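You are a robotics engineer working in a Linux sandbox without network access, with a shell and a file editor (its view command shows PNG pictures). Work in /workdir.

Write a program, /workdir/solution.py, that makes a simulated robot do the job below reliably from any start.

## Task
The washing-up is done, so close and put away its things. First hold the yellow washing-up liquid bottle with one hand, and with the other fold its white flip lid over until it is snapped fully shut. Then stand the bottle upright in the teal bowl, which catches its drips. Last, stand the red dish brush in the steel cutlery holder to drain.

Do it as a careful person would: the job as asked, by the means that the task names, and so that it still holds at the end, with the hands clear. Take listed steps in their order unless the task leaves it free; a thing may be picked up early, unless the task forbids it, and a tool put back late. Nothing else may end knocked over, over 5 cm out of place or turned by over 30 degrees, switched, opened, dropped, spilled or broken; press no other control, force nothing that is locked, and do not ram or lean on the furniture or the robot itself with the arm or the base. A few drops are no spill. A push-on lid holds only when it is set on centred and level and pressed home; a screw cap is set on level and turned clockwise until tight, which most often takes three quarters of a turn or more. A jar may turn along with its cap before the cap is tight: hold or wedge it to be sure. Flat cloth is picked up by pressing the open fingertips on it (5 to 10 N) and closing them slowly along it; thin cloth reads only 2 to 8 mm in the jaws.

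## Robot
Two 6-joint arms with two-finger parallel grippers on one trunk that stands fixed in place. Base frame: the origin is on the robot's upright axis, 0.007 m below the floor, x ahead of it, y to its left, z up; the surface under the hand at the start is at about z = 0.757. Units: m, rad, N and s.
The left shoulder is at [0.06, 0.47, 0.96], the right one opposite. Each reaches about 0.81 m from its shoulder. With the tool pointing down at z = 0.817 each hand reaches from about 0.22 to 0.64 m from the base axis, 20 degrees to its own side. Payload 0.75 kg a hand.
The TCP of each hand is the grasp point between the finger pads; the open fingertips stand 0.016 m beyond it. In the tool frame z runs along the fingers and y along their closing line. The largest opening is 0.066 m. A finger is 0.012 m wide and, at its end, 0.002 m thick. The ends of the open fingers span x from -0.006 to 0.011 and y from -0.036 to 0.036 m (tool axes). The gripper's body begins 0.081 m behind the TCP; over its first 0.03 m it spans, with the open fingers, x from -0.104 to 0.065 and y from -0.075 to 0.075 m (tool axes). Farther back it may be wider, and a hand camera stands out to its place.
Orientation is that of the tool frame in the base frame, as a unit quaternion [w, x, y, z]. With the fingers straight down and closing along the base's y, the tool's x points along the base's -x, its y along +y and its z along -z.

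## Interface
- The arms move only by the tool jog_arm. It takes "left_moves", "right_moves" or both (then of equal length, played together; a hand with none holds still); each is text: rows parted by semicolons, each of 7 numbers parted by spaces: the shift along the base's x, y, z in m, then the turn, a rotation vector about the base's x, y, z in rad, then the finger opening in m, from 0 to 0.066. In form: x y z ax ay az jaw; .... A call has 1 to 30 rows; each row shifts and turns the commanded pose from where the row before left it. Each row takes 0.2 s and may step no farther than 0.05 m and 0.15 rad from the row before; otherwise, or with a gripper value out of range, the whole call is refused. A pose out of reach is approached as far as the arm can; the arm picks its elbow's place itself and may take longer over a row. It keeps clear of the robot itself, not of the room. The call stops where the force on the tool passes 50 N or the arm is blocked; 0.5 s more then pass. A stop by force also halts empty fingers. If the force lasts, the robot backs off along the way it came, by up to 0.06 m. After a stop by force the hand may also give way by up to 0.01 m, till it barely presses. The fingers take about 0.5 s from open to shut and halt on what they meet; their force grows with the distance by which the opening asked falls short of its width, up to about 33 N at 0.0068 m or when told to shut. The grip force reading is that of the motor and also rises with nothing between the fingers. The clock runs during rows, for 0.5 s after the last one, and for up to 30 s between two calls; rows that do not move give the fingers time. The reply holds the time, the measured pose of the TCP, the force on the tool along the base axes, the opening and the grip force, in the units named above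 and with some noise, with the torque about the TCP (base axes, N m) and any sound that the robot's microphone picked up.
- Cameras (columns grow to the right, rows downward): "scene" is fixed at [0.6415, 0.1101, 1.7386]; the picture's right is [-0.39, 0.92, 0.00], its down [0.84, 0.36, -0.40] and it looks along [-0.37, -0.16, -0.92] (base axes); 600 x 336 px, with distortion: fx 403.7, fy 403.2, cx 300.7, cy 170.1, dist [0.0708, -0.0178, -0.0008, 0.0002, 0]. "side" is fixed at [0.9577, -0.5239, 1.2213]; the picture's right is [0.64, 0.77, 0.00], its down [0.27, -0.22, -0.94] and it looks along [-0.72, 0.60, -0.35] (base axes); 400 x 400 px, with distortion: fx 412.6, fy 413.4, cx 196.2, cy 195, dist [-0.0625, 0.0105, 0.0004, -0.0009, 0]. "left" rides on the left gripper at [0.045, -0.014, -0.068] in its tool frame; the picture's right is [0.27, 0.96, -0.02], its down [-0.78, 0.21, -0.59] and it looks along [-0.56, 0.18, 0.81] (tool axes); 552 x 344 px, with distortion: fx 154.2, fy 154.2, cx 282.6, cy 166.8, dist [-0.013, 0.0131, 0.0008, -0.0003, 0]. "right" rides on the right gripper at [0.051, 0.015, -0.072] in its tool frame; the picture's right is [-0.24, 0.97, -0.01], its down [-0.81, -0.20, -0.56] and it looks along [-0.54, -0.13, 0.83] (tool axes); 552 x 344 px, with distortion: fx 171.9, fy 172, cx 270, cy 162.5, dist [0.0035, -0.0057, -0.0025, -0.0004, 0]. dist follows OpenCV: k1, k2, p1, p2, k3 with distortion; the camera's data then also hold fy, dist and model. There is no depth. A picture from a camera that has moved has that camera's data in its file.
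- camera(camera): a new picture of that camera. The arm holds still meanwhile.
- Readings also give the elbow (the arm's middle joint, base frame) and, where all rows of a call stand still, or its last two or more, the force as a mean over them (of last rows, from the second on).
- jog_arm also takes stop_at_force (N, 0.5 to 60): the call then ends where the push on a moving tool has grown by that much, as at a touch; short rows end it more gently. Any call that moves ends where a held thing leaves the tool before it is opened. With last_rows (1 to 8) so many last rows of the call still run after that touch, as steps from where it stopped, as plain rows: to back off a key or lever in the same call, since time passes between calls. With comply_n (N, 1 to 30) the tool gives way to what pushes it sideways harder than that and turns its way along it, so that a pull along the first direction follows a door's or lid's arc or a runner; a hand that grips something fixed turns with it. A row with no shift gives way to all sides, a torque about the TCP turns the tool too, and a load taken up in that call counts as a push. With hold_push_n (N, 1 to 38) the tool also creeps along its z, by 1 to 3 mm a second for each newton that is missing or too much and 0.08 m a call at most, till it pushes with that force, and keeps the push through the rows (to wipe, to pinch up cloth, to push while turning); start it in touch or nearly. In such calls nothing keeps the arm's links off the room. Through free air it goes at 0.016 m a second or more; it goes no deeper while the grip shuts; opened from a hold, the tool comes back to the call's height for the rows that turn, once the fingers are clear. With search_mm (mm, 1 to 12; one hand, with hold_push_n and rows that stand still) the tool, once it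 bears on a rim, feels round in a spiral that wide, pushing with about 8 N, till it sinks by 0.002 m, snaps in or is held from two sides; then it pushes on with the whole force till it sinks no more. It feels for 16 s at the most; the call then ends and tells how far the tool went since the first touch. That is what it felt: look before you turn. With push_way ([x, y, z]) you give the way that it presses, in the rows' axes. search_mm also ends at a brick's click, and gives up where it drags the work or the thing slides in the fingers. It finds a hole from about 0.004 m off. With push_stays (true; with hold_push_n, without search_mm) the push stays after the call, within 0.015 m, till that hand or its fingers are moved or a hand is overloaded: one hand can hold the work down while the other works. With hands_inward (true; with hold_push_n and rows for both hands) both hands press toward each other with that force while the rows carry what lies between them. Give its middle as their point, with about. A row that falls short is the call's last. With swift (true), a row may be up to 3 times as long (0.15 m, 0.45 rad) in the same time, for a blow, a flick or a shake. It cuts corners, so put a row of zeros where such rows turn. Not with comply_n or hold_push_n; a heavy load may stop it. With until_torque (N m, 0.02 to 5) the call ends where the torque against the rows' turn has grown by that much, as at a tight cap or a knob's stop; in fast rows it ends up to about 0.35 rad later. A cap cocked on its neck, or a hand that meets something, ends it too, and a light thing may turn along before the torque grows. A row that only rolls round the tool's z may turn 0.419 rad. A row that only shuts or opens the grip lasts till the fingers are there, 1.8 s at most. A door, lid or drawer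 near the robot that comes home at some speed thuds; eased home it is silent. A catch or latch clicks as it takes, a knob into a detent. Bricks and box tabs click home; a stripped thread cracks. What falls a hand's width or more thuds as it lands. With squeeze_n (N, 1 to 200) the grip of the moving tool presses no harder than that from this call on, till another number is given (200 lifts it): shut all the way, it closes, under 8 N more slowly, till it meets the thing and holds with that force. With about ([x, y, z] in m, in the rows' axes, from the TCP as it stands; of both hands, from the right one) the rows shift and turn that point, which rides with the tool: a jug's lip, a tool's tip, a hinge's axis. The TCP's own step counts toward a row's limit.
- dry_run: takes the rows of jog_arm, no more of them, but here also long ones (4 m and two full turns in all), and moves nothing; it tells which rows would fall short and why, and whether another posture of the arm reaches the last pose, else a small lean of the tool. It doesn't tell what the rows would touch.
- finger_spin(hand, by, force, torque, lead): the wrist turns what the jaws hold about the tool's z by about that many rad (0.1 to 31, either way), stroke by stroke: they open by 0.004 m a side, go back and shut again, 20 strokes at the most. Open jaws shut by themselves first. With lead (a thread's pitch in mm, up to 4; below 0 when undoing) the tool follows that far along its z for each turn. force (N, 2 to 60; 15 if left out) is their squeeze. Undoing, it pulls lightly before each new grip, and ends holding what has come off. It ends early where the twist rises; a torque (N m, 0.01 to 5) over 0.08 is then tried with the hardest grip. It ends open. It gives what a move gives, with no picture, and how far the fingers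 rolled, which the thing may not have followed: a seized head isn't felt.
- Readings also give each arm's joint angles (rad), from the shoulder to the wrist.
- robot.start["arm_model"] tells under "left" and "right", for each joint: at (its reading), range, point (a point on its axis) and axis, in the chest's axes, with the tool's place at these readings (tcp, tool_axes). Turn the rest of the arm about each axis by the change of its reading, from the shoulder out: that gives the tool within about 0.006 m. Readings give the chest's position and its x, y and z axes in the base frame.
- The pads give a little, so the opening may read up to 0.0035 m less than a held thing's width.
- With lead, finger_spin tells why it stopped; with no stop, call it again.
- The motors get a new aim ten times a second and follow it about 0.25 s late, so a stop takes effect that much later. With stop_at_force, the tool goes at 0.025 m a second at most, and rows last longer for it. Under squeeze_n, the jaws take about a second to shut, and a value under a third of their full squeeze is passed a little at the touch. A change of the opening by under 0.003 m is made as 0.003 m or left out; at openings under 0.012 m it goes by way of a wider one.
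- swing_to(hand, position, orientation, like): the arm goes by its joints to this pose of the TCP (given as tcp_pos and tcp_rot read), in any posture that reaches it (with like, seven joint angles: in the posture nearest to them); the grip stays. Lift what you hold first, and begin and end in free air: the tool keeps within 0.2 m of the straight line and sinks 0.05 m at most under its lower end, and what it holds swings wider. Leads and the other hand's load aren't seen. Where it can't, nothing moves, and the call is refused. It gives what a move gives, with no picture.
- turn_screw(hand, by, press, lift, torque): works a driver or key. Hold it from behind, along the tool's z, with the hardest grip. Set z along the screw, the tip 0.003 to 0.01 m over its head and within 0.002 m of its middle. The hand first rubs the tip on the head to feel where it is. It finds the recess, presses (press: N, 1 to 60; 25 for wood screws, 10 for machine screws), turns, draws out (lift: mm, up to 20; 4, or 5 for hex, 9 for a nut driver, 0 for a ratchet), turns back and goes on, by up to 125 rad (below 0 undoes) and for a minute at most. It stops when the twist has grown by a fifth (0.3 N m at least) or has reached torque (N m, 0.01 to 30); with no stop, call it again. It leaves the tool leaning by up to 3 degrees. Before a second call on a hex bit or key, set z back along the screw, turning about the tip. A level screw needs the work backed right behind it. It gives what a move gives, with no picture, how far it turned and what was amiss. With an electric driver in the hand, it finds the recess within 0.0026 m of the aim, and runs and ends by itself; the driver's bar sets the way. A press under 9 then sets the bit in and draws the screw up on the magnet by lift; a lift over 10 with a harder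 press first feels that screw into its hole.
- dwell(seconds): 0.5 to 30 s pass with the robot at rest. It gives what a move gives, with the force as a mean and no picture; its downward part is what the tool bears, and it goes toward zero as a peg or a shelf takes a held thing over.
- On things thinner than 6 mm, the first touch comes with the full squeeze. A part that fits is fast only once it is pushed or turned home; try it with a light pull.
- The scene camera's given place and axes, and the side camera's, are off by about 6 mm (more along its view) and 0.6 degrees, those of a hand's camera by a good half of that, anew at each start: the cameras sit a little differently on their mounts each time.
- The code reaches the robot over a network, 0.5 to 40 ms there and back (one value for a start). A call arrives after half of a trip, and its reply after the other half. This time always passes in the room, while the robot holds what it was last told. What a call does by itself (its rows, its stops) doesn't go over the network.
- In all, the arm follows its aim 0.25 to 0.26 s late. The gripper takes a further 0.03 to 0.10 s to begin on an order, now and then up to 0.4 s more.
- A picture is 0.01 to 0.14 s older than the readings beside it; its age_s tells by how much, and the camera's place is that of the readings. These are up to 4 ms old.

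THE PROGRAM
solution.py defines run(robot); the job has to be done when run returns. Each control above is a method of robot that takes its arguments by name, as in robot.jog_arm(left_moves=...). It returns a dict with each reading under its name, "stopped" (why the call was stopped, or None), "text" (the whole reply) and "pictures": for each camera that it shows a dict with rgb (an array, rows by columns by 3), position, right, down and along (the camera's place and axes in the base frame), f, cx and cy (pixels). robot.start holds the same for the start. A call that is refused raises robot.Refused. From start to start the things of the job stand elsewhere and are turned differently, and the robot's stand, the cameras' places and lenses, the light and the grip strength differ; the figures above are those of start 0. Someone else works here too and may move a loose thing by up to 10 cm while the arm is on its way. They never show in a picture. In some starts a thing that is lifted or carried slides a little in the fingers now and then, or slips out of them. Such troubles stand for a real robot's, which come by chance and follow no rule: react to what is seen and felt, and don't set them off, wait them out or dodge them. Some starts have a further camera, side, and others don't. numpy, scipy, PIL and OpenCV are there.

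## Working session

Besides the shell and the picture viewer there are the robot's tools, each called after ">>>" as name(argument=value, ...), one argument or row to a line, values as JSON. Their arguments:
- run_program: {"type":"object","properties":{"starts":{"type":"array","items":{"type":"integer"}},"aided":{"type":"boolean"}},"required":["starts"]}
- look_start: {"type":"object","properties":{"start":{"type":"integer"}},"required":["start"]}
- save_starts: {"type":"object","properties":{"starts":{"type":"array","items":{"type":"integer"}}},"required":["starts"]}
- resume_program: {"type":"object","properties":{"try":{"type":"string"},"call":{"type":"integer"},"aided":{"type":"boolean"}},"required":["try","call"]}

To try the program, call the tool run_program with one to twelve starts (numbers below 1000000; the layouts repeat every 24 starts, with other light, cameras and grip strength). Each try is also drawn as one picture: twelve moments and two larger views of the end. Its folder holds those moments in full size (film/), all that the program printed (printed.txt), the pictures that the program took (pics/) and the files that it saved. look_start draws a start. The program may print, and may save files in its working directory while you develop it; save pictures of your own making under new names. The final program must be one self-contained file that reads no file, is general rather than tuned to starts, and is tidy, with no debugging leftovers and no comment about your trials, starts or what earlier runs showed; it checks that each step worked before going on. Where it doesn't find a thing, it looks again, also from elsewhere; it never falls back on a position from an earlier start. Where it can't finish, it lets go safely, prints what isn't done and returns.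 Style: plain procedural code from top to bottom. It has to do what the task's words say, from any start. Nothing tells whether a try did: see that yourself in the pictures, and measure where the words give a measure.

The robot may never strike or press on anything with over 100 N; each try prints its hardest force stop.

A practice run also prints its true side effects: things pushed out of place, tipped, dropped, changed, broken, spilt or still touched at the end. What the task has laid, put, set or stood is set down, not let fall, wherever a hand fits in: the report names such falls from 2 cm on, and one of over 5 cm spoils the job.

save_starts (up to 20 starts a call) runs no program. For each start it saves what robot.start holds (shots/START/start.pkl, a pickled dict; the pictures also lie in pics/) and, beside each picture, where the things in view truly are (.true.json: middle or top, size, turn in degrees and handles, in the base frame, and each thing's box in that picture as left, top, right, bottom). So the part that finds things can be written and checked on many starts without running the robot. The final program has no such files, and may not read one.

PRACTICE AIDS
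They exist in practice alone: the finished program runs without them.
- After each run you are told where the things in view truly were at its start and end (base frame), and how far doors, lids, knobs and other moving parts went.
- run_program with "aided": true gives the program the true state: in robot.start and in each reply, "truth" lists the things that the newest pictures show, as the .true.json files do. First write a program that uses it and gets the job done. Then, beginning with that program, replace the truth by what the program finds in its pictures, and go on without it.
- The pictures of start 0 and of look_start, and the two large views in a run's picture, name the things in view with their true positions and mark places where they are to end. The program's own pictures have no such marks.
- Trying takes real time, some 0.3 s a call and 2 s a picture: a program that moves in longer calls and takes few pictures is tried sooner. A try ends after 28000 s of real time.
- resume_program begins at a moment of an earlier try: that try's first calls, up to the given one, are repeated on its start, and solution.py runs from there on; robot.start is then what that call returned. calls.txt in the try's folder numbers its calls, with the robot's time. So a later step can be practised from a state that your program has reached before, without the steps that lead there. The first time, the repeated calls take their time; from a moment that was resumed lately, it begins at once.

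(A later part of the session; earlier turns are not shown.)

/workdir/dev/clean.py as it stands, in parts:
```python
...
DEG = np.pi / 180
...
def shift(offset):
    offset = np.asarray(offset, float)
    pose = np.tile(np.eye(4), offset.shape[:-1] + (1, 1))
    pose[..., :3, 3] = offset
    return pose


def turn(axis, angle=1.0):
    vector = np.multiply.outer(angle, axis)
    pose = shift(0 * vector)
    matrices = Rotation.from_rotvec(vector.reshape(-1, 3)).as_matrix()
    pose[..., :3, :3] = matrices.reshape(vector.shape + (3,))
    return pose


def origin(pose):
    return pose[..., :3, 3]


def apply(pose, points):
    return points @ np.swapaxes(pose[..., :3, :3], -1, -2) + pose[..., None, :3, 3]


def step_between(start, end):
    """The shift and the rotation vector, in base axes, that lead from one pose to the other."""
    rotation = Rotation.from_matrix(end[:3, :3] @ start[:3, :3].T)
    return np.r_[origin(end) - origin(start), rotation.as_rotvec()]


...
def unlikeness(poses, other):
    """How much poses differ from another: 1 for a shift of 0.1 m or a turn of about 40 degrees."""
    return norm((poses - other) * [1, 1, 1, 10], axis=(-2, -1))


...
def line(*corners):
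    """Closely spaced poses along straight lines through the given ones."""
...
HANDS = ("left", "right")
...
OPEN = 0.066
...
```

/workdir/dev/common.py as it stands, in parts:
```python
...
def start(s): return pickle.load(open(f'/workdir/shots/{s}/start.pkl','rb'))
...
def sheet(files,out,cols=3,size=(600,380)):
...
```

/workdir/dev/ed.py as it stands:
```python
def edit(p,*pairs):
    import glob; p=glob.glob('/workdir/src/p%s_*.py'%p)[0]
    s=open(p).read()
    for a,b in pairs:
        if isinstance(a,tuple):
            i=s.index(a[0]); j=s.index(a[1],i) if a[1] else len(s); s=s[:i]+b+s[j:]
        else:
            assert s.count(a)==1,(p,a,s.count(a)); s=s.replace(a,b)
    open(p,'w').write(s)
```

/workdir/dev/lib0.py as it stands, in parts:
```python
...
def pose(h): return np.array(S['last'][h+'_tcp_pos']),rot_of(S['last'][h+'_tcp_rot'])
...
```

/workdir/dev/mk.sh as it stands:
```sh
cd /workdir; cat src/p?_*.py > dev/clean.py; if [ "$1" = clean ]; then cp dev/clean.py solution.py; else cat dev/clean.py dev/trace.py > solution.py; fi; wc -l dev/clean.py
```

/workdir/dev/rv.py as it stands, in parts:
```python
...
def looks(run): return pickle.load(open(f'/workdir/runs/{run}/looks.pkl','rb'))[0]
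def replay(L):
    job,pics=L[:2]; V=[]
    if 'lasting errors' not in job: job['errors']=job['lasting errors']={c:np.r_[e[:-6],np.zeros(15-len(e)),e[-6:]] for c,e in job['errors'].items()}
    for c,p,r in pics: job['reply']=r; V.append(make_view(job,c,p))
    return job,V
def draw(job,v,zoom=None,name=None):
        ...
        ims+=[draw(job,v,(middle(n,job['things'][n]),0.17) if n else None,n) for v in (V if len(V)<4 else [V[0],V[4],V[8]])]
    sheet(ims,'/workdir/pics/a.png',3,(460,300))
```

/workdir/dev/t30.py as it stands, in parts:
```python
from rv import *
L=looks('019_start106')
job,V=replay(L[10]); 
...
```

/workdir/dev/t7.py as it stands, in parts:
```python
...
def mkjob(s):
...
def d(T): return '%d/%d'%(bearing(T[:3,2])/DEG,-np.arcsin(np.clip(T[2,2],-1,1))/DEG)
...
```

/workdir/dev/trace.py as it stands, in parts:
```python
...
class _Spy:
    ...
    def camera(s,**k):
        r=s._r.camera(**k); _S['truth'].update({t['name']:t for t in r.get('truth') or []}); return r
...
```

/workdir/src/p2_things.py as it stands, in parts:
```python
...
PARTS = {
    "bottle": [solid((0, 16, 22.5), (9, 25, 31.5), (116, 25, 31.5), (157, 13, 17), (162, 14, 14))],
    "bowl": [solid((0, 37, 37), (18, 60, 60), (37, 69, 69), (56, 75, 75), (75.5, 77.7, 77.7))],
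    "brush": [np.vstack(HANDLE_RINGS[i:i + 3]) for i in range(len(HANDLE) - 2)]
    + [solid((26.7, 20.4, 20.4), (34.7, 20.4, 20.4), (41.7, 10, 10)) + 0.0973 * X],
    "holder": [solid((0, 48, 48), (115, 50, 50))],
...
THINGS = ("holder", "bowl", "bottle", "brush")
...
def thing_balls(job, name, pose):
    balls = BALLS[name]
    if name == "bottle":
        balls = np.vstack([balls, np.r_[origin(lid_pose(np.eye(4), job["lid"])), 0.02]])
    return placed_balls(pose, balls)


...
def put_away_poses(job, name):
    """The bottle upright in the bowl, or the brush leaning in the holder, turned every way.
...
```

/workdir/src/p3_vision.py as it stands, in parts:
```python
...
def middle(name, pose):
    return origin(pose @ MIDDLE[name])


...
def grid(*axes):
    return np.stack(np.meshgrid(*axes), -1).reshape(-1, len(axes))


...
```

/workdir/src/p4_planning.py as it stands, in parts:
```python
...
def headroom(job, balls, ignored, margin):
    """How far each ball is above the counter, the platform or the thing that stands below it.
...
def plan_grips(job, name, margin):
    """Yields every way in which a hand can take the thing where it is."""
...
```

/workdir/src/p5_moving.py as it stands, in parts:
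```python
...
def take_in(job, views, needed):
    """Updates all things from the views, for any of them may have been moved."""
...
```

```bash
cd /workdir/dev; cat t7.py; echo ------; cat t24.py; echo -----; cat ../src/p2_*.py; ls ../shots | tr '\n' ' '
```

```text
import sys,time
from common import *
from clean import *
np.set_printoptions(suppress=True,precision=1,linewidth=200)
N={'bottle':'washing-up liquid bottle','bowl':'bowl','brush':'dish brush','holder':'spoon holder'}
class R: pass
def mkjob(s):
    r=R(); r.start=start(s); job=new_job(r); T=truth(s); z=T[N['bowl']]['top'][2]-0.007; job['counter']=z
    job['things']={n:shift(T[N[n]].get('centre',T[N[n]].get('top'))[:2]+[z])@turn(Z,T[N[n]]['yaw']*DEG) for n in N}
    job['reply']=dict(job['reply']); O=[]
    for k,r in (('big wash pot',.142),('flask cup',.04),('tumbler',.04),('soap dispenser',.04)):
        if k in T and 'size' in T[k]:
            c=np.array(T[k]['centre']); O.append((*c[:2],r,T[k]['foot_top_z'][1]))
            if r>.1: O+=[(*(c+a*.14*turn(Z,T[k]['yaw']*DEG)[:3,1])[:2],.042,T[k]['foot_top_z'][1]) for a in(-1,1)]
    job['others']=O
    for h in HANDS: job['reply'][h+'_joint angles']=np.insert(np.array([bearing(WORK_MIDDLE-SHOULDER[h]),-.86,2.33,0,.9,0])*JOINT_SENSE[h],2,0)
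    return job
def d(T): return '%d/%d'%(bearing(T[:3,2])/DEG,-np.arcsin(np.clip(T[2,2],-1,1))/DEG)
def clr(job,p,T):
    b=arm_balls(job,p['hand'],solve_joints(job,p['hand'],T,p['bend'])[0],p['jaw'])
    c=min([np.maximum(np.hypot(b[:,0]-x,b[:,1]-y)-r-b[:,3],b[:,2]-b[:,3]-top).min() for x,y,r,top in job['others']]+[1])
    return d(T)+'e%.1f'%solve_joints(job,p['hand'],T,p['bend'])[0][2]+('(CLOSE%d)'%(c*1000) if c<.025 else '')
def sim(job):
    o=[]
    for k in range(4):
        p=plan_folding(job) if is_upright(job['things']['bottle']) else None
        if p: o.append('fold %s%s %s sl%s'%(p[0]['hand'][0],'*'*(p[0]['margin']<.01),clr(job,p[0],job['things']['bottle']@p[0]['grip']),str(np.degrees([wrap(p[1]['angles'][0]-bearing(-job['things']['bottle'][:3,0])),p[1]['angles'][1]]).round())+'e%.1f'%solve_joints(job,p[1]['hand'],folding_way(job['things']['bottle'],*p[1]['angles']),1)[0][:,2].min())); break
        poses,costs=handier_poses(job,'bottle'); nf=0
        for i in np.argsort(costs)[:60]:
            if plan_folding({**job,'things':{**job['things'],'bottle':poses[i]}}): costs[i]-=10; nf+=1
        p=plan_transfer(job,'bottle',poses,costs); o.append('nf%d'%nf)
        if not p: o.append('NOTURN'); break
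        st=step_between(job['things']['bottle'],p['goal']); o.append('turn %s %d %dmm'%(p['hand'][0],st[5]/DEG,norm(st[:3])*1000)); job['things']['bottle']=p['goal']
    else: o.append('NOFOLD')
    job['shut']=True; job['lid']=0
    for n in('bottle','brush'):
      for k in range(3):
        p=plan_transfer(job,n,put_away_poses(job,n),0)
        if p: o.append('| %s%s %s>%s'%(p['hand'][0],'*'*(p['margin']<.01),clr(job,p,job['things'][n]@p['grip']),clr(job,p,p['goal']@p['grip']))+(' x%d up%.1f'%(p['grip'][0,3]*1000,p['goal'][2,2]) if n=='brush' else '')); job['things'][n]=p['goal']; break
        p=plan_transfer(job,n,*handier_poses(job,n))
        if not p: o.append('| NO '+n); break
        o.append('| shift'); job['things'][n]=p['goal']
      else: o.append('NO '+n)
    return ' '.join(o)
if __name__=='__main__':
  for s in (range(int(sys.argv[1]),24,2) if len(sys.argv)==2 else map(int,sys.argv[1:])):
    t0=time.time(); job=mkjob(s); print(s,sim(job),'%.0fs'%(time.time()-t0))
------
from t7 import *
for x,y,yaw in ((.215,-.183,99),(.205,-.1,90),(.22,-.1,-90),(.22,-.15,75),(.23,-.15,110),(.3,-.1,0),(.3,-.1,180)):
    job=mkjob(22); job['shut']=True; job['lid']=0; job['things']['bottle']=put_away_poses(job,'bottle')[0]; n='brush'
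    P=job['things'][n]=shift([x,y,job['counter']])@turn(Z,yaw*DEG)
    p=plan_transfer(job,n,put_away_poses(job,n),0); k='home'
    if not p: p=plan_transfer(job,n,*handier_poses(job,n)); k='shift'
    print(x,y,yaw,[len(list(plan_grips(job,n,m))) for m in MARGINS],k,p and (p['hand'],p['margin'],d(P@p['grip']),round(p['grip'][0,3],3)))
-----
# ---------------------------------------------------------------- shapes

def solid(*profile):
    """Points on an upright solid of oval rings: (height, half width along x, along y) in mm."""
    angles = np.arange(0, 360, 12) * DEG
    points = [(a * np.cos(t), b * np.sin(t), z) for z, a, b in profile for t in angles]
    return np.array(points) / 1000


# Balls are rows of x, y, z and radius. The brush lies bristles down with its head toward +x.
HANDLE = np.array([
    [-125, -120, -110, -80, -50, -20, 10, 40, 65, 90], [0] * 10,
    [8.9, 7.8, 10.1, 12.4, 15.9, 22.1, 29.5, 35.1, 36.9, 33.2],
    [5.2, 10.4, 11.7, 12.4, 12.5, 10.8, 8.6, 8.1, 9.3, 11.7]]).T / 1000
HEAD = np.array([99, 0, 20, 27]) / 1000
HANDLE_RINGS = [ball[:3] + ball[3] * solid((0, 750, 1000))[::2, ::-1] for ball in HANDLE]
CIRCLE = solid((0, 1000, 1000))
UNIT_BALL = solid((-900, 450, 450), (-350, 950, 950), (350, 950, 950), (900, 450, 450))[::3]

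# The convex parts that make up each thing's outline, from the middle of its underside.
PARTS = {
    "bottle": [solid((0, 16, 22.5), (9, 25, 31.5), (116, 25, 31.5), (157, 13, 17), (162, 14, 14))],
    "bowl": [solid((0, 37, 37), (18, 60, 60), (37, 69, 69), (56, 75, 75), (75.5, 77.7, 77.7))],
    "brush": [np.vstack(HANDLE_RINGS[i:i + 3]) for i in range(len(HANDLE) - 2)]
    + [solid((26.7, 20.4, 20.4), (34.7, 20.4, 20.4), (41.7, 10, 10)) + 0.0973 * X],
    "holder": [solid((0, 48, 48), (115, 50, 50))],
}
MIDDLE = {name: shift(np.vstack(parts).mean(0)) for name, parts in PARTS.items()}
RADIUS = {"bowl": 0.078, "holder": 0.049}
HEIGHT = {"bowl": 0.075, "holder": 0.114}
BALLS = {
    "bottle": np.array([[0, 0, 30, 32], [0, 0, 65, 32], [0, 0, 100, 32], [0, 0, 135, 25],
                        [0, 0, 172, 19]]) / 1000,
    "brush": np.vstack([HEAD, HANDLE[::-1]]),
    **{name: np.array([[0, 0, HEIGHT[name] - RADIUS[name], RADIUS[name]]]) for name in RADIUS},
}
THINGS = ("holder", "bowl", "bottle", "brush")
HOME = {"bottle": "bowl", "brush": "holder"}
FLOOR = {"bowl": 0.007, "holder": 0.004}
COLOURS = {"bottle": (55, 0.5), "bowl": (180, 0.5), "brush": (0, 0.4)}  # hue, saturation
NECK, CAP = 0.15, 0.17  # heights on the bottle
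HINGE = np.array([0.017, 0.0, 0.183])  # the lid opens toward the bottle's +x
LID_RADIUS = 0.017
SHUT_ANGLE = 17 * DEG  # the most that a shut lid seems to be open in the pictures
PLATFORM_FRONT, PLATFORM_TOP = 0.18, 0.835  # the robot's own platform
DISHES_HEIGHT = 0.14


def lid_pose(bottle, angle):
    return bottle @ shift(HINGE) @ turn(Y, angle) @ shift([-0.0175, 0, 0.003])


def thing_balls(job, name, pose):
    balls = BALLS[name]
    if name == "bottle":
        balls = np.vstack([balls, np.r_[origin(lid_pose(np.eye(4), job["lid"])), 0.02]])
    return placed_balls(pose, balls)


def placed_balls(pose, balls):
    centres = apply(pose, balls[:, :3])
    return np.concatenate([centres, 0 * centres[..., :1] + balls[:, 3:]], -1)


def hand_balls(job, hand, tool, opening):
    """Balls that cover the fingers, the gripper's body, the wrist and the camera."""
    finger = zip([11, 2, -9, -22, -39, -62], [6, 8, 10, 13, 19, 22])
    balls = [(3, side * (500 * opening + r - 3), z, r) for z, r in finger for side in (-1, 1)]
    balls += [(x, y, -92, 20) for x in (-15, 15) for y in (-60, 60)]
    balls += [(0, 0, -115, 36), (0, 0, -160, 38), (0, 0, -200, 38), (-55, 0, -112, 28),
              (-88, 0, -112, 32), (*(1000 * job["lens"][hand] - 10 * Z), 23)]
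    return placed_balls(tool, np.array(balls) / 1000)


def arm_balls(job, hand, joints, opening):
    forearm = np.array([(x, 0, 0, 0.038) for x in np.linspace(0, FOREARM - 0.05, 6)])
    return np.concatenate([hand_balls(job, hand, true_pose(job["errors"], hand, joints), opening),
                           placed_balls(elbow_pose(hand, joints), forearm)], -2)


def put_away_poses(job, name):
    """The bottle upright in the bowl, or the brush leaning in the holder, turned every way.

    The brush stands head down, for with its head up it can tip the light holder over.
    """
    home, headings = HOME[name], np.arange(0, 360, 12) * DEG
    centred = shift(origin(job["things"][home])) @ turn(Z, headings)
    if name == "bottle":
        return centred @ shift(FLOOR[home] * Z)
    chord = HEAD - HANDLE[6]
    head_down = turn(Y, np.arctan2(chord[2], chord[0]) + np.pi / 2) @ shift(-HANDLE[6, :3])
    on_rim = centred @ shift([RADIUS[home] - 0.016, 0, HEIGHT[home]]) @ turn(Y, 17 * DEG)
    return np.vstack([on_rim @ turn(Z, roll * DEG) @ head_down for roll in (0, 90, -90)])



0 1 10 11 12 13 14 15 16 17 18 19 2 20 21 22 23 24 25 26 27 28 29 3 30 31 32 33 34 35 36 37 38 39 4 5 6 7 8 9 
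```

```bash
cd /workdir/dev; grep -n "^def " ../src/p3*.py; sed -n '/^def best_pose/,/^def find_lid/p' ../src/p3*.py
```

```text
3:def white_balanced(rgb):
9:def colour_patches(rgb, name):
34:def white_patches(rgb):
39:def edge_directions(rgb):
46:def make_view(job, camera, picture):
68:def camera_pose(errors, view):
78:def place_view(job, view, errors):
86:def project(view, points, pose=None):
93:def sample(image, pixels):
100:def parts_mask(view, parts, border=0):
110:def balls_mask(view, balls):
117:def match_outline(view, name, pose, reach):
155:def fit_outlines(views, unpack, spread, tolerances):
181:def middle(name, pose):
185:def nudged(name, pose, step):
190:def fit_pose(views, name, guess, spread, tolerances=(6, 4, 3, 2, 1.5, 1, 0.7, 0.7)):
197:def agreement(job, views, name, pose):
229:def guesses(job, view, name, fallen):
257:def best_pose(job, views, name, poses, least_support=0.1):
268:def is_held(job, name):
272:def expected(job, name):
285:def search(job, views, name, fallen):
297:def find_coloured(job, views, name, needed):
317:def edge_scores(view, points, tangents):
325:def grid(*axes):
329:def holder_evidence(view, spots):
343:def find_holder(job, views):
359:def lid_scores(view, lids):
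371:def find_lid(job, views):
384:def find_things(job, views, names, needed=()):
405:def align(job, views):
def best_pose(job, views, name, poses, least_support=0.1):
    """The pose that the views bear out best and how well, from 0 (not at all) to 1."""
    best, best_support, quality = None, least_support, 0.0
    for pose in poses:
        seen, missing = agreement(job, views, name, pose)
        if seen.sum() - missing.sum() > best_support:
            best, best_support = pose, seen.sum() - missing.sum()
            quality = seen.sum() / (seen.sum() + missing.sum())
    return best, quality


def is_held(job, name):
    return job["held"] is not None and job["held"]["name"] == name


def expected(job, name):
    """Where the thing should be if nothing has happened to it, and the spread of that pose."""
    things = job["things"]
    if is_held(job, name):
        return tool_now(job, job["held"]["hand"]) @ inv(job["held"]["grip"]), LOOSE
    if not is_upright(things[name]):
        return things[name], LOOSE
    place = np.r_[origin(things[name])[:2], job["counter"]]
    if name == "bottle" and "bowl" in things and norm(place - origin(things["bowl"])) < 0.05:
        place += FLOOR["bowl"] * Z
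    return shift(place) @ turn(Z, bearing(things[name][:3, 0])), STANDING


def search(job, views, name, fallen):
    """Takes the best fit of each single view and fits it to all the views."""
    spread, poses = ANYHOW if fallen else STANDING, []
    for view in views:
        fits = [fit_pose([view], name, guess, spread, (8, 5, 3, 2, 1))
                for guess in guesses(job, view, name, fallen)]
        pose, _ = best_pose(job, [view], name, fits, 0.25)
        if pose is not None:
            poses.append(fit_pose(views, name, pose, spread))
    return poses


def find_coloured(job, views, name, needed):
    """The thing's pose, or None: as expected, else moved, else swung in the fingers or fallen."""
    last = [expected(job, name)] if name in job["things"] else []
    poses = [fit_pose(views, name, *guess) for guess in last]
    if best_pose(job, views, name, poses)[1] < 0.87 and not is_held(job, name):
        poses += search(job, views, name, fallen=False)
    if best_pose(job, views, name, poses)[1] < 0.7 and needed and name in HOME:
        if is_held(job, name):
            widest = 12 if name == "bottle" and is_upright(job["held"]["taken from"]) else 96
            swings = turn(Y, np.arange(-widest, widest + 1, 12) * DEG)
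            swung = tool_now(job, job["held"]["hand"]) @ swings @ inv(job["held"]["grip"])
            poses += [fit_pose(views, name, pose, LOOSE) for pose in swung]
        else:
            at_home = put_away_poses(job, name)[::5] if HOME[name] in job["things"] else []
            poses += [fit_pose(views, name, pose, ANYHOW) for pose in (*poses[:1], *at_home)]
            poses += search(job, views, name, fallen=True)
    pose, quality = best_pose(job, views, name, poses)
    return pose if quality > 0.55 else None


def edge_scores(view, points, tangents):
    """How well the view's edges run along these tangents at these points, from -1 to 1."""
    pixels = project(view, points)[0]
    along = (project(view, points + 0.001 * tangents)[0] - pixels) @ [1, 1j]
    edges = sample(view["directions"] * view["clear"], pixels)
    return -np.real(edges * np.exp(-2j * np.angle(along)))


def grid(*axes):
    return np.stack(np.meshgrid(*axes), -1).reshape(-1, len(axes))


def holder_evidence(view, spots):
    """Above zero where the holder's rim and sides show, below where they are plainly missing."""
    across = np.cross(Z, spots - origin(view["pose"]))
    across *= RADIUS["holder"] / norm(across, axis=1, keepdims=True)
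    side, height = grid([-1, 1], np.linspace(0.015, HEIGHT["holder"] - 0.01, 8)).T[..., None]
    sides = spots[:, None] + side * across[:, None] + height * Z
    rims = spots[:, None] + (RADIUS["holder"] - 0.002) * CIRCLE + HEIGHT["holder"] * Z
    points = np.hstack([rims, sides])
    scores = edge_scores(view, points, np.vstack([np.cross(Z, CIRCLE), side * Z]))
    plain = view["clear"] & ~np.any([mask for mask, _ in view["patches"].values()], 0)
    pixels, scale = project(view, points)
    return np.mean((scores - 0.35) * sample(plain, pixels) * np.minimum(scale / 400, 1), 1)


def find_holder(job, views):
    """The steel holder has no colour of its own, so it is found by its edges alone."""
    def evidence(spots):
        marks = sum(holder_evidence(view, spots) for view in views)
        if "holder" in job["things"]:
            moved = norm(spots - origin(job["things"]["holder"]), axis=1)
            marks += np.interp(moved, [0, 0.015, 0.12, 0.15], [0.45, 0, 0, -0.5])
        return marks

    coarse = grid(*map(np.arange, WORK_LOW, WORK_HIGH, [0.005] * 2), [job["counter"]])
    nearby = grid(*[np.linspace(-0.003, 0.003, 5)] * 2, [0])
    fine = np.vstack(coarse[np.argsort(-evidence(coarse))[:20], None] + nearby)
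    marks = evidence(fine)
    return shift(fine[marks.argmax()]) if marks.max() > 0.35 else None


def lid_scores(view, lids):
    """How well the view shows a round white lid in each of these poses."""
    ring = apply(lids, LID_RADIUS * CIRCLE)
    sight, outward = origin(view["pose"]) - ring, ring - origin(lids)[:, None]
    axis = lids[:, None, :3, 2]
    face = -np.sign(np.sum(sight * outward, -1) * np.sum(sight * axis, -1))[..., None]
    edges = edge_scores(view, ring + 0.003 * face * axis, np.cross(axis, outward))
    in_sight = sample(view["clear"], project(view, ring)[0])
    white = sample((view["white"] - 0.5) * view["clear"], project(view, ring - 0.4 * outward)[0])
    return np.mean(edges - 0.25 * in_sight + 0.4 * white, 1)


def find_lid(job, views):
```

```bash
cd /workdir/dev; cp -r ../src ../src_bak019; cat > e40.py <<'E'
from ed import edit
edit(4,
('''# Room to leave around things, as ample as can be, and the opening that goes with each.
MARGINS = (0.02, 0.008, 0.001)
JAWS = {"bottle": (OPEN, OPEN, 0.048), "brush": (0.045, 0.045, 0.036)}
''','''# Room to leave around things, as ample as can be, and the opening that goes with each.
# The last is only for fetching a thing out of a corner with the very fingertips.
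MARGINS = (0.02, 0.008, 0.001, -0.004)
JAWS = {"bottle": (OPEN, OPEN, 0.048, 0.048), "brush": (0.045, 0.045, 0.036, 0.032)}
'''),
('def grips(name, pose):','def grips(name, pose, margin):'),
('''    place, end, tilt, lean, depth = grid([3, 4, 5, 7], [0, 180], range(-45, 46, 15),
                                         range(0, 360, 15), [4, 9]).T
''','''    place, end, tilt, lean, short = grid([3, 4, 5, 7], [0, 180], range(-45, 46, 15),
                                         range(0, 360, 10), [4] if margin > 0 else [4, 8, 12]).T
'''),
('''shift(np.outer(depth, -0.001 * Z) - 0.003 * X))
    return poses, abs(place - 4.5) + abs(tilt) / 20 + abs(np.sin(2 * lean * DEG)) + depth / 5
''','''shift(np.outer(short, -0.001 * Z) - 0.003 * X))
    return poses, abs(place - 4.3) + abs(tilt) / 20 + abs(np.sin(2 * lean * DEG)) + short / 3
'''),
('grips(name, job["things"][name])\n','grips(name, job["things"][name], margin)\n'),
('''    if name == "brush":  # it may swing head down in the fingers
''','''    near = np.array([headroom(job, balls, name, room) < -0.012 for room in (-0.012, 0, 0.015)])
    skims = not near[0].any() and np.all(near <= near[:, :1])  # it gets no nearer to anything
    if name == "brush" and not skims:  # it may swing head down in the fingers
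'''),
('''    needed = np.maximum(0.012 - headroom(job, balls, name, 0.028).min(1), 0)
''','''    needed = np.maximum(0.012 - headroom(job, balls, name, -0.012 if skims else 0.028).min(1), 0)
'''),
('''def plan_transfer(job, name, goals, goal_costs):
    for margin in MARGINS:
''','''def plan_transfer(job, name, goals, goal_costs, margins=MARGINS):
    for margin in margins:
'''),
('''def handier_poses(job, name):
    """Free places near the thing, rated by reach, room and where an open lid would point."""
    place = np.r_[middle(name, job["things"][name])[:2], job["counter"]]
''','''def handier_poses(job, name, like):
    """Free places near the thing, rated by reach, room and where an open lid would point.

    The brush lies on the same side as in the given pose.
    """
    rolled = turn(X, np.arctan2(*like[2, 1:3]) if name == "brush" else 0.0)
    underside = apply(rolled, np.vstack(PARTS[name]))[:, 2].min()
    place = np.r_[middle(name, job["things"][name])[:2], job["counter"] - underside]
'''),
('@ turn(Z, heading * DEG)\n    to_shoulders','@ turn(Z, heading * DEG) @ rolled\n    to_shoulders'),
)
edit(6,
('handier_poses(job, name)[0]','handier_poses(job, name, preferred)[0]'),
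('poses, costs = handier_poses(job, name)','poses, costs = handier_poses(job, name, job["things"][name])'),
('plan = plan_transfer(job, name, put_away_poses(job, name), 0)','plan = plan_transfer(job, name, put_away_poses(job, name), 0, MARGINS[:-1])'),
)
E
python3 e40.py; sh mk.sh
sed -i "s/handier_poses(job,'bottle')/handier_poses(job,'bottle',job['things']['bottle'])/; s/handier_poses(job,n))/handier_poses(job,n,job['things'][n]))/; s/put_away_poses(job,n),0)/put_away_poses(job,n),0,MARGINS[:-1])/" t7.py t24.py
(timeout 550 python3 t7.py 0 > /tmp/o0 2>&1 & timeout 550 python3 t7.py 1 > /tmp/o1 2>&1; wait); cat /tmp/o0 /tmp/o1 | sort -n | sed -E 's/e[0-9]\.[0-9]//g'
```

```text
1350 dev/clean.py
0 nf54 turn r -80 39mm fold l -18/9 sl[ 0. 48.] | l -18/9>12/9 | r* 84/90>-7/5 x-47 up0.1 24s
1 nf52 turn l 2 80mm fold r 54/18 sl[-12.  48.] | l -9/9>11/10 | r* 119/72>-21/23 x-18 up0.1 25s
2 fold l* -71/9 sl[12. 48.] | l -15/18>0/18 | r* 179/80>-22/8 x-23 up0.1 2s
3 fold l -35/9 sl[12. 48.] | l -11/9>16/9 | r 102/90>4/5 x-47 up0.1 1s
4 fold l -20/9 sl[-24.  48.] | l -12/18>7/18 | r* 97/90>-19/5 x-23 up0.1 1s
5 fold r 65/9 sl[-12.  48.] | l -14/17>0/18 | r 80/89>-16/5 x-47 up0.1 1s
6 nf27 turn r 60 80mm fold l -70/18 sl[24. 48.] | r -5/10>12/10 | r 85/89>-19/5 x-47 up0.1 17s
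7 fold l -45/9 sl[12. 48.] | l -13/18>11/18 | r 96/90>-48/-10 x-53 up-0.2 1s
8 fold l -13/9 sl[-35.  38.] | l 2/9>15/9 | l -124/54>-17/19 x-19 up-0.2 1s
9 fold l -25/9 sl[-24.  38.] | l -9/9>12/9 | r 38/90>-28/5 x-47 up0.1 1s
10 fold r 26/18 sl[24. 38.] | l -29/9>3/9 | r* -173/70>-51/-10 x-23 up-0.2 1s
11 fold r 18/10 sl[45. 38.] | l -6/9>23/9 | shift | r* -165/90>-19/5 x-17 up0.1 3s
12 fold l -67/10 sl[12. 38.] | l -3/10>-3/10 | r 87/90>-24/-10 x-53 up-0.2 1s
13 fold r* 72/0 sl[-45.  48.] | l 0/9>12/9 | r* 99/90>-16/5 x-47 up0.1 2s
14 fold l -26/10 sl[-45.  38.] | l -26/10>3/10 | r 93/90>-7/5 x-47 up0.1 1s
15 fold r 45/9 sl[-12.  48.] | l -3/9>-4/9 | r 51/90>-52/5 x-47 up0.1 1s
16 fold l -40/9 sl[12. 48.] | l -8/9>11/9 | r 72/58>-38/19 x-19 up-0.2 1s
17 fold r 35/18 sl[ 0. 38.] | l -36/9>11/10 | r* 94/89>-31/5 x-17 up0.1 1s
18 fold l -51/0 sl[12. 48.] | r -4/9>19/9 | r 85/89>-19/5 x-47 up0.1 1s
19 nf49 turn l 99 40mm fold r 17/9 sl[-12.  48.] | l 0/9>3/9 | r 101/75>-12/20 x-48 up0.1 23s
20 fold r 15/9 sl[12. 48.] | l -8/9>8/9 | r 84/90>-36/-10 x-53 up-0.2 1s
21 nf60 turn r -94 39mm fold l -17/9 sl[12. 48.] | l -17/18>-8/18 | r -106/54>-29/19 x-24 up-0.2 17s
22 fold r 52/18 sl[12. 38.] | l -44/10>-4/10 | r 78/58>-38/19 x-19 up-0.2 1s
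23 nf51 turn r 68 130mm fold r 24/9 sl[ 0. 38.] | l -15/9>11/9 | r 114/54>-18/19 x-19 up-0.2 19s
```

```bash
cd /workdir/dev; cat > t24.py <<'E'
from t7 import *
from rv import looks,replay
def chain(job):
    n='brush'; o=[]
    for k in range(4):
        t0=time.time(); P=job['things'][n]
        p=plan_transfer(job,n,put_away_poses(job,n),0,MARGINS[:-1]); kind='home'
        if not p: p=plan_transfer(job,n,*handier_poses(job,n,P)); kind='shift'
        if not p: o.append('NONE'); break
        st=step_between(P,p['goal'])
        o.append('%s %s m%g %s g%s lift%d %s %.0fs'%(kind,p['hand'][0],p['margin'],d(P@p['grip']),(origin(p['grip'])*1000).round(),(origin(p['path'])[:,2].max()-p['path'][0][2,3])*1000,'' if kind=='home' else (np.r_[st[:2]*1000,st[5]/DEG]).round(),time.time()-t0))
        job['things'][n]=p['goal']
        if kind=='home': break
    return ' | '.join(o)
if sys.argv[1]=='0':
  for i in (10,14,15):
    job,V=replay(looks('019_start106')[i]); take_in(job,V,THINGS); print(i,origin(job['things']['brush'])*1000,chain(job))
for x,y,yaw,roll in ((.215,-.183,99,0),(.205,-.1,90,0),(.197,-.1,92,0),(.197,0,-88,0),(.197,0.1,-88,180),(.23,-.1,-90,90),(.19,-.1,-90,-90),(.22,-.15,75,0),(.23,-.15,110,0),(.3,-.1,180,0),(.27,-.1,90,180),(.27,-.1,90,90),(.27,-.1,90,140),(.27,-.1,-90,-110))[int(sys.argv[1])::2]:
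    job=mkjob(22); job['shut']=True; job['lid']=0; job['things']['bottle']=put_away_poses(job,'bottle')[0]; n='brush'
    R=turn(X,roll*DEG)
    job['things'][n]=shift([x,y,job['counter']-apply(R,np.vstack(PARTS[n]))[:,2].min()*(roll!=0)])@turn(Z,yaw*DEG)@R
    print(x,y,yaw,roll,chain(job))
E
(timeout 550 python3 t24.py 0 > /tmp/o0 2>&1 & timeout 550 python3 t24.py 1 > /tmp/o1 2>&1; wait); cat /tmp/o0 /tmp/o1
```

```text
10 [ 228.98 -102.45  752.08] home r m0.001 -173/70 g[-23.   1.  26.] lift298  1s
14 [183.54   9.27 780.69] NONE
15 [180.73   5.03 775.74] NONE
0.215 -0.183 99 0 home r m0.001 -171/70 g[-17.  -1.  26.] lift298  0s
0.197 -0.1 92 0 shift r m-0.004 -178/59 g[-53.  -6.  26.] lift272 [130. -17. 148.] 1s | home r m0.008 59/89 g[-53.   0.  20.] lift308  1s
0.197 0.1 -88 180 shift l m-0.004 -178/49 g[-17.  -8.  13.] lift15 [ 22. -27.  -2.] 1s | shift l m0.008 157/47 g[-46.  -2.  14.] lift15 [37. -8.  0.] 1s | shift l m0.02 -180/69 g[-17.  -1.  18.] lift15 [ 24. -26.  15.] 1s | home r m0.008 105/59 g[-81.  -0.   7.] lift316  1s
0.19 -0.1 -90 -90 shift r m0.001 180/70 g[37. -4. 36.] lift18 [103.  -1. -15.] 0s | home r m0.02 75/90 g[-83.  -4.  12.] lift333  1s
0.23 -0.15 110 0 home r m0.008 -160/70 g[-17.  -1.  26.] lift299  0s
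0.27 -0.1 90 180 home r m0.02 179/80 g[-47.   1.  12.] lift293  0s
0.27 -0.1 90 140 home r m0.02 42/90 g[-47.   3.  13.] lift298  1s
0.205 -0.1 90 0 shift r m-0.004 179/60 g[-17.  -2.  26.] lift19 [ 80. -12.   0.] 2s | home r m0.02 89/90 g[-47.   0.  20.] lift305  1s
0.197 0 -88 0 shift l m-0.004 -178/49 g[-17.   8.  31.] lift19 [130.   3.  28.] 1s | home r m0.008 30/80 g[-23.  -1.  26.] lift298  2s
0.23 -0.1 -90 90 shift r m0.001 -179/69 g[-77.   4.  11.] lift18 [105.  -8. 150.] 1s | home r m0.02 -14/90 g[-47.   4.  16.] lift306  0s
0.22 -0.15 75 0 home r m0.001 -156/65 g[-16.  -1.  25.] lift299  1s
0.3 -0.1 180 0 home r m0.02 180/90 g[-47.   0.  20.] lift306  0s
0.27 -0.1 90 90 home r m0.02 15/90 g[-47.   4.  16.] lift306  1s
0.27 -0.1 -90 -110 home r m0.02 -90/75 g[-54.  -3.  15.] lift300  1s
```

```bash
cd /workdir/dev; cat > t32.py <<'E'
from t7 import *
from rv import *
ims=[]
for i in (13,14,15,16):
    job,V=replay(looks('019_start106')[i]); take_in(job,V,THINGS); P=job['things']['brush']
    print(i,job['counter'],np.degrees(np.arctan2(*P[2,1:3])),(thing_balls(job,'brush',P)[[0,3,5,6,7,9]]*1000).round().tolist(),[len(list(plan_grips(job,'brush',m))) for m in MARGINS])
    if i==14: ims=[draw(job,v,(middle('brush',P),0.15),'brush') for v in V[:1]+V[3:]]
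sheet(ims,'/workdir/pics/a.png',3,(340,340))
E
python3 t32.py
```

```text
13 0.7521193445618145 -145.04348687740435 [[213.0, -88.0, 775.0, 27.0], [214.0, -30.0, 757.0, 8.0], [198.0, 29.0, 762.0, 11.0], [190.0, 59.0, 764.0, 12.0], [184.0, 88.0, 763.0, 12.0], [176.0, 128.0, 763.0, 10.0]] [0, 0, 0, 0]
14 0.7521193445618145 -134.83601813788857 [[209.0, -88.0, 777.0, 27.0], [213.0, -30.0, 760.0, 8.0], [197.0, 29.0, 763.0, 11.0], [189.0, 59.0, 765.0, 12.0], [183.0, 88.0, 764.0, 12.0], [175.0, 128.0, 763.0, 10.0]] [0, 0, 0, 0]
15 0.7521193445618145 -121.79803920660999 [[207.0, -92.0, 770.0, 27.0], [214.0, -33.0, 759.0, 8.0], [198.0, 26.0, 763.0, 11.0], [190.0, 56.0, 765.0, 12.0], [184.0, 85.0, 765.0, 12.0], [177.0, 125.0, 766.0, 10.0]] [0, 0, 0, 0]
16 0.7521193445618145 -120.88753583393209 [[206.0, -90.0, 771.0, 27.0], [214.0, -30.0, 760.0, 8.0], [197.0, 29.0, 764.0, 11.0], [189.0, 58.0, 765.0, 12.0], [184.0, 88.0, 765.0, 12.0], [176.0, 128.0, 766.0, 10.0]] [0, 0, 0, 0]
```

View /workdir/pics/a.png

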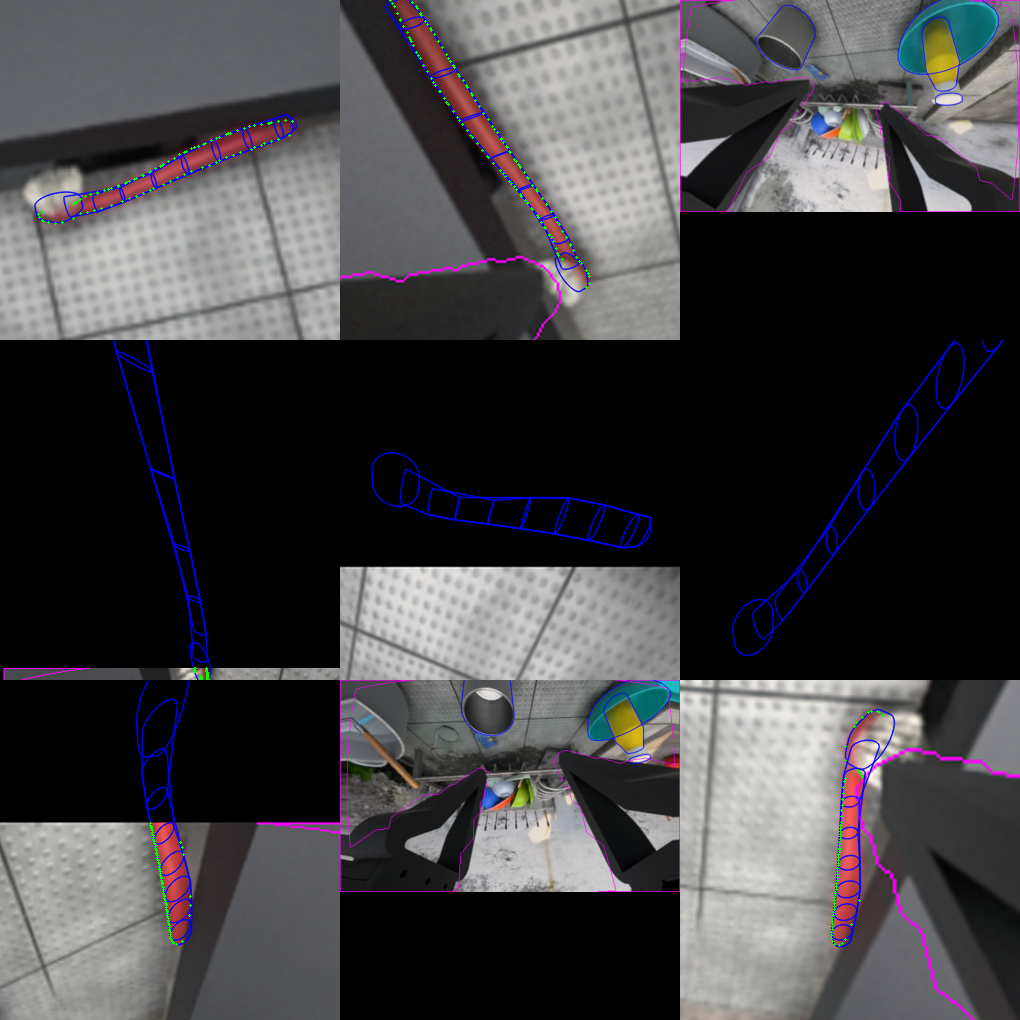

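```bash
cd /workdir/dev; cat > e41.py <<'E'
from ed import edit
edit(4,
('MARGINS = (0.02, 0.008, 0.001, -0.004)','MARGINS = (0.02, 0.008, 0.001, -0.005)'),
('''    possible[possible] = (heights > 0) & (gaps > max(plan["margin"], 0.02))''','''    possible[possible] = (heights > min(plan["margin"], 0)) & (gaps > max(plan["margin"], 0.02))'''),
('[4, 8, 12]','[4, 9, 13]'),
)
E
python3 e41.py; sh mk.sh; (timeout 550 python3 t24.py 0 > /tmp/o0 2>&1 & timeout 550 python3 t24.py 1 > /tmp/o1 2>&1; wait); cat /tmp/o0 /tmp/o1 | grep -E 'shift|NONE'
```

```text
1350 dev/clean.py
14 [183.54   9.27 780.69] shift r m-0.005 153/72 g[39. -8. 30.] lift273 [96.  1. -7.] 1s | home r m0.008 0/74 g[-23.  -2.  19.] lift297  1s
15 [180.73   5.03 775.74] shift l m-0.005 -170/58 g[-23. -13.  22.] lift269 [91. 44. -5.] 1s | shift l m0.02 -179/88 g[-47.  -3.  14.] lift14 [ 25. -33.   0.] 4s | home r m0.008 0/71 g[-17.  -3.  19.] lift297  2s
0.197 -0.1 92 0 shift r m-0.005 -178/59 g[-53.  -4.  24.] lift275 [130. -17. 148.] 2s | home r m0.008 59/89 g[-53.   0.  20.] lift308  1s
0.197 0.1 -88 180 shift l m-0.005 -178/59 g[43. -6. 24.] lift278 [80. 13. 13.] 1s | shift r m0.02 104/45 g[-19.  -0.  17.] lift230 [ 99. -76. -90.] 0s | home r m0.008 76/56 g[-52.  -2.  12.] lift296  1s
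0.19 -0.1 -90 -90 shift r m0.001 180/70 g[37. -4. 36.] lift18 [103.  -1. -15.] 0s | home r m0.02 75/90 g[-83.  -4.  12.] lift333  1s
0.205 -0.1 90 0 shift r m-0.005 179/60 g[-17.  -2.  26.] lift19 [ 80. -12.   0.] 4s | home r m0.02 89/90 g[-47.   0.  20.] lift305  1s
0.197 0 -88 0 shift l m-0.005 -155/47 g[-50.   9.  26.] lift19 [110. -62.  13.] 2s | home r m0.008 104/90 g[-53.   0.  20.] lift307  1s
0.23 -0.1 -90 90 shift r m0.001 -179/69 g[-77.   4.  11.] lift18 [105.  -8. 150.] 1s | home r m0.02 -14/90 g[-47.   4.  16.] lift306  0s
```

```bash
cd /workdir/dev; cat > e42.py <<'E'
from ed import edit
edit(4,
('''    near = np.array([headroom(job, balls, name, room) < -0.012 for room in (-0.012, 0, 0.015)])
''','''    near = np.array([headroom(job, balls, name, gap) < -0.012 for gap in (-0.03, -0.012, 0, 0.015)])
'''),
('''    costs = 20 * abs(length - 0.04) + 60 * np.maximum(reach - 0.66, 0)
''','''    costs = 20 * abs(length - 0.04) + 60 * np.maximum(reach - 0.66, 0) + unlikeness(poses, like) / 2
'''),
)
E
python3 e42.py; sh mk.sh; (timeout 550 python3 t24.py 0 > /tmp/o0 2>&1 & timeout 550 python3 t24.py 1 > /tmp/o1 2>&1; wait); cat /tmp/o0 /tmp/o1 | grep -E 'shift|NONE'; grep -n "jog_arm" ../runs/019_start106/calls.txt | sed -n '/18[0-9]\.[0-9] s/p;/19[0-9]\.[0-9] s/p'
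```

```text
1350 dev/clean.py
14 [183.54   9.27 780.69] shift r m-0.005 153/72 g[39. -8. 30.] lift84 [96.  1. -7.] 1s | home r m0.008 0/74 g[-23.  -2.  19.] lift297  1s
15 [180.73   5.03 775.74] shift r m-0.005 161/56 g[-20. -13.  22.] lift83 [ 86. -36.  -5.] 1s | home r m0.008 0/81 g[-53.  -3.  13.] lift296  2s
0.197 -0.1 92 0 shift r m-0.005 -178/59 g[-47.  -5.  24.] lift98 [118.  50.  -2.] 1s | home r m0.02 89/90 g[-47.   0.  20.] lift305  1s
0.197 0.1 -88 180 shift l m-0.005 162/38 g[-45.  -6.  11.] lift15 [ 22. -27.  -2.] 1s | shift l m0.008 157/47 g[-46.  -2.  14.] lift15 [37. -8.  0.] 1s | shift l m0.02 -180/69 g[-17.  -1.  18.] lift15 [  4. -33.   0.] 1s | home r m0.008 106/58 g[-81.  -1.   8.] lift316  1s
0.19 -0.1 -90 -90 shift r m0.001 180/70 g[37. -4. 36.] lift18 [103.  -1. -15.] 0s | home r m0.02 75/90 g[-83.  -4.  12.] lift333  1s
0.205 -0.1 90 0 shift r m-0.005 179/60 g[-17.  -2.  26.] lift19 [ 80. -12.   0.] 3s | home r m0.02 89/90 g[-47.   0.  20.] lift305  1s
0.197 0 -88 0 shift l m-0.005 -178/49 g[-47.   8.  26.] lift19 [80.  4. 13.] 1s | home r m0.008 104/90 g[-23.   0.  26.] lift298  1s
0.23 -0.1 -90 90 shift r m0.001 180/69 g[-83.   4.  11.] lift18 [ 41. -41.  -0.] 1s | home r m0.008 179/80 g[-53.   4.  15.] lift309  0s
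132:132 181.8 s jog_arm
133:133 182.9 s jog_arm
134:134 186.5 s jog_arm
135:135 187.6 s jog_arm
136:136 188.7 s jog_arm
137:137 190.8 s jog_arm
140:140 194.9 s jog_arm
142:142 197.0 s jog_arm
```

```bash
cd /workdir/dev; cat > e43.py <<'E'
from ed import edit
edit(4,
('''    skims = not near[0].any() and np.all(near <= near[:, :1])  # it gets no nearer to anything
    if name == "brush" and not skims:  # it may swing head down in the fingers
''','''    if not near[0].any() and np.all(near <= near[:, :1]):  # it gets no nearer to anything
        return line(tools[0], *shift(0.012 * Z) @ tools[[0, -1]])
    if name == "brush":  # it may swing head down in the fingers
'''),
('-0.012 if skims else 0.028','0.028'),
)
E
python3 e43.py; sh mk.sh
```

```text
1351 dev/clean.py
```

>>> resume_program(
  try="019_start106",
  call=142,
)

```text
start 106: the program ran to its end; ended at 197 s after 0 calls; force stops 0; side effects: dish brush was dropped, not set down; picture: runs/020_start106/film.png
truly, at the start (base frame, m): washing-up liquid bottle middle [0.453, -0.105, 0.842], turned 75.0 degrees; flip lid middle [0.461, -0.072, 0.941], turned to 150.0 degrees (shut 0.0, open 150.0); bowl top [0.474, 0.14, 0.759], turned -86.0 degrees; dish brush middle [0.231, -0.103, 0.772], turned -83.0 degrees; spoon holder top [0.429, -0.212, 0.756], turned 22.0 degrees; steel spoon holder middle [0.429, -0.212, 0.81], turned 22.0 degrees; teal bowl middle [0.474, 0.14, 0.79], turned -86.0 degrees; steel wok turner middle [0.506, -0.508, 0.853], turned -158.0 degrees; tumbler middle [0.588, -0.378, 0.798], turned 136.0 degrees; blue scouring sponge middle [0.614, -0.252, 0.762]; big wash pot middle [0.417, -0.545, 0.816], turned -104.0 degrees; small white bowl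 middle [0.77, -0.19, 0.928], turned 13.0 degrees
truly, at the end (base frame, m): washing-up liquid bottle middle [0.476, 0.141, 0.85]; flip lid middle [0.477, 0.141, 0.945], turned to 0.0 degrees (shut 0.0, open 150.0); bowl top [0.474, 0.14, 0.759], turned -86.0 degrees; dish brush middle [0.2, 0.009, 0.764], turned -83.0 degrees; spoon holder top [0.429, -0.212, 0.756], turned 22.0 degrees; steel spoon holder middle [0.429, -0.212, 0.81], turned 22.0 degrees; teal bowl middle [0.474, 0.14, 0.79], turned -86.0 degrees; big wash pot middle [0.417, -0.545, 0.816], turned -104.0 degrees; steel wok turner middle [0.506, -0.508, 0.853], turned -158.0 degrees
truly, parts that move: flip lid turns from 0 (shut) to 150 (open) degrees: 150 at the start, -0 to 150 on the way, 0 at the end
CRASH Traceback (most recent call last):
  File "solution.py", line 1325, in run
    job, troubles, unsure = new_job(robot), [], True
                            ~~~~~~~^^^^^^^
  File "solution.py", line 1319, in new_job
    camera = shift(robot.start["pictures"][hand]["position"])
                   ~~~~~~~~~~~~~~~~~~~~~~~^^^^^^
KeyError: 'left'
```

```bash
cd /workdir/dev; cat >> trace.py <<'E'

_new_job0 = new_job
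def new_job(robot):
    for h in HANDS:
        if h not in robot.start["pictures"]:
            robot.start["pictures"][h] = robot.camera(camera=h)["pictures"][h]
    job = _new_job0(robot)
    job["shut"] = robot.start["t"] > 150
    return job
E
sh mk.sh
```

```text
1351 dev/clean.py
```

>>> resume_program(
  try="019_start106",
  call=142,
)

```text
start 106: the program ran to its end; ended at 394 s after 186 calls; force stops 0; side effects: dish brush was dropped, not set down; picture: runs/021_start106/film.png
truly, at the start (base frame, m): washing-up liquid bottle middle [0.453, -0.105, 0.842], turned 75.0 degrees; flip lid middle [0.461, -0.072, 0.941], turned to 150.0 degrees (shut 0.0, open 150.0); bowl top [0.474, 0.14, 0.759], turned -86.0 degrees; dish brush middle [0.231, -0.103, 0.772], turned -83.0 degrees; spoon holder top [0.429, -0.212, 0.756], turned 22.0 degrees; steel spoon holder middle [0.429, -0.212, 0.81], turned 22.0 degrees; teal bowl middle [0.474, 0.14, 0.79], turned -86.0 degrees; steel wok turner middle [0.506, -0.508, 0.853], turned -158.0 degrees; tumbler middle [0.588, -0.378, 0.798], turned 136.0 degrees; blue scouring sponge middle [0.614, -0.252, 0.762]; big wash pot middle [0.417, -0.545, 0.816], turned -104.0 degrees; small white bowl middle [0.77, -0.19, 0.928], turned 13.0 degrees
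truly, at the end (base frame, m): washing-up liquid bottle middle [0.476, 0.141, 0.85]; flip lid middle [0.477, 0.141, 0.945], turned to 0.0 degrees (shut 0.0, open 150.0); dish brush middle [0.2, 0.009, 0.764], turned -83.0 degrees; spoon holder top [0.429, -0.212, 0.756], turned 22.0 degrees; steel spoon holder middle [0.429, -0.212, 0.81], turned 22.0 degrees; teal bowl middle [0.474, 0.14, 0.79], turned -86.0 degrees; steel wok turner middle [0.506, -0.508, 0.853], turned -158.0 degrees; big wash pot middle [0.417, -0.545, 0.816], turned -104.0 degrees; blue tap lever middle [0.336, -0.688, 1.205], turned to 0.0 degrees (shut 0.0, open 90.0)
truly, parts that move: flip lid turns from 0 (shut) to 150 (open) degrees: 150 at the start, 0 to 150 on the way, 0 at the end; blue tap lever turns from 0 (shut) to 90 (open) degrees: 0 at the start, 0 to 0 on the way, 0 at the end
Trouble: the pictures do not agree with each other
Trouble: the pictures do not agree with each other
Trouble: the pictures do not agree with each other
Trouble: the pictures do not agree with each other
Trouble: the pictures do not agree with each other
CRASH Traceback (most recent call last):
  File "solution.py", line 1306, in open_steps
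    done = {"lid": job["shut"], **{name: is_put_away(job, name) for name in HOME}}
                                         ~~~~~~~~~~~^^^^^^^^^^^
  File "solution.py", line 1230, in is_put_away
    pose, home = job["things"][name], job["things"][HOME[name]]
                                      ~~~~~~~~~~~~~^^^^^^^^^^^^
KeyError: 'holder'
```

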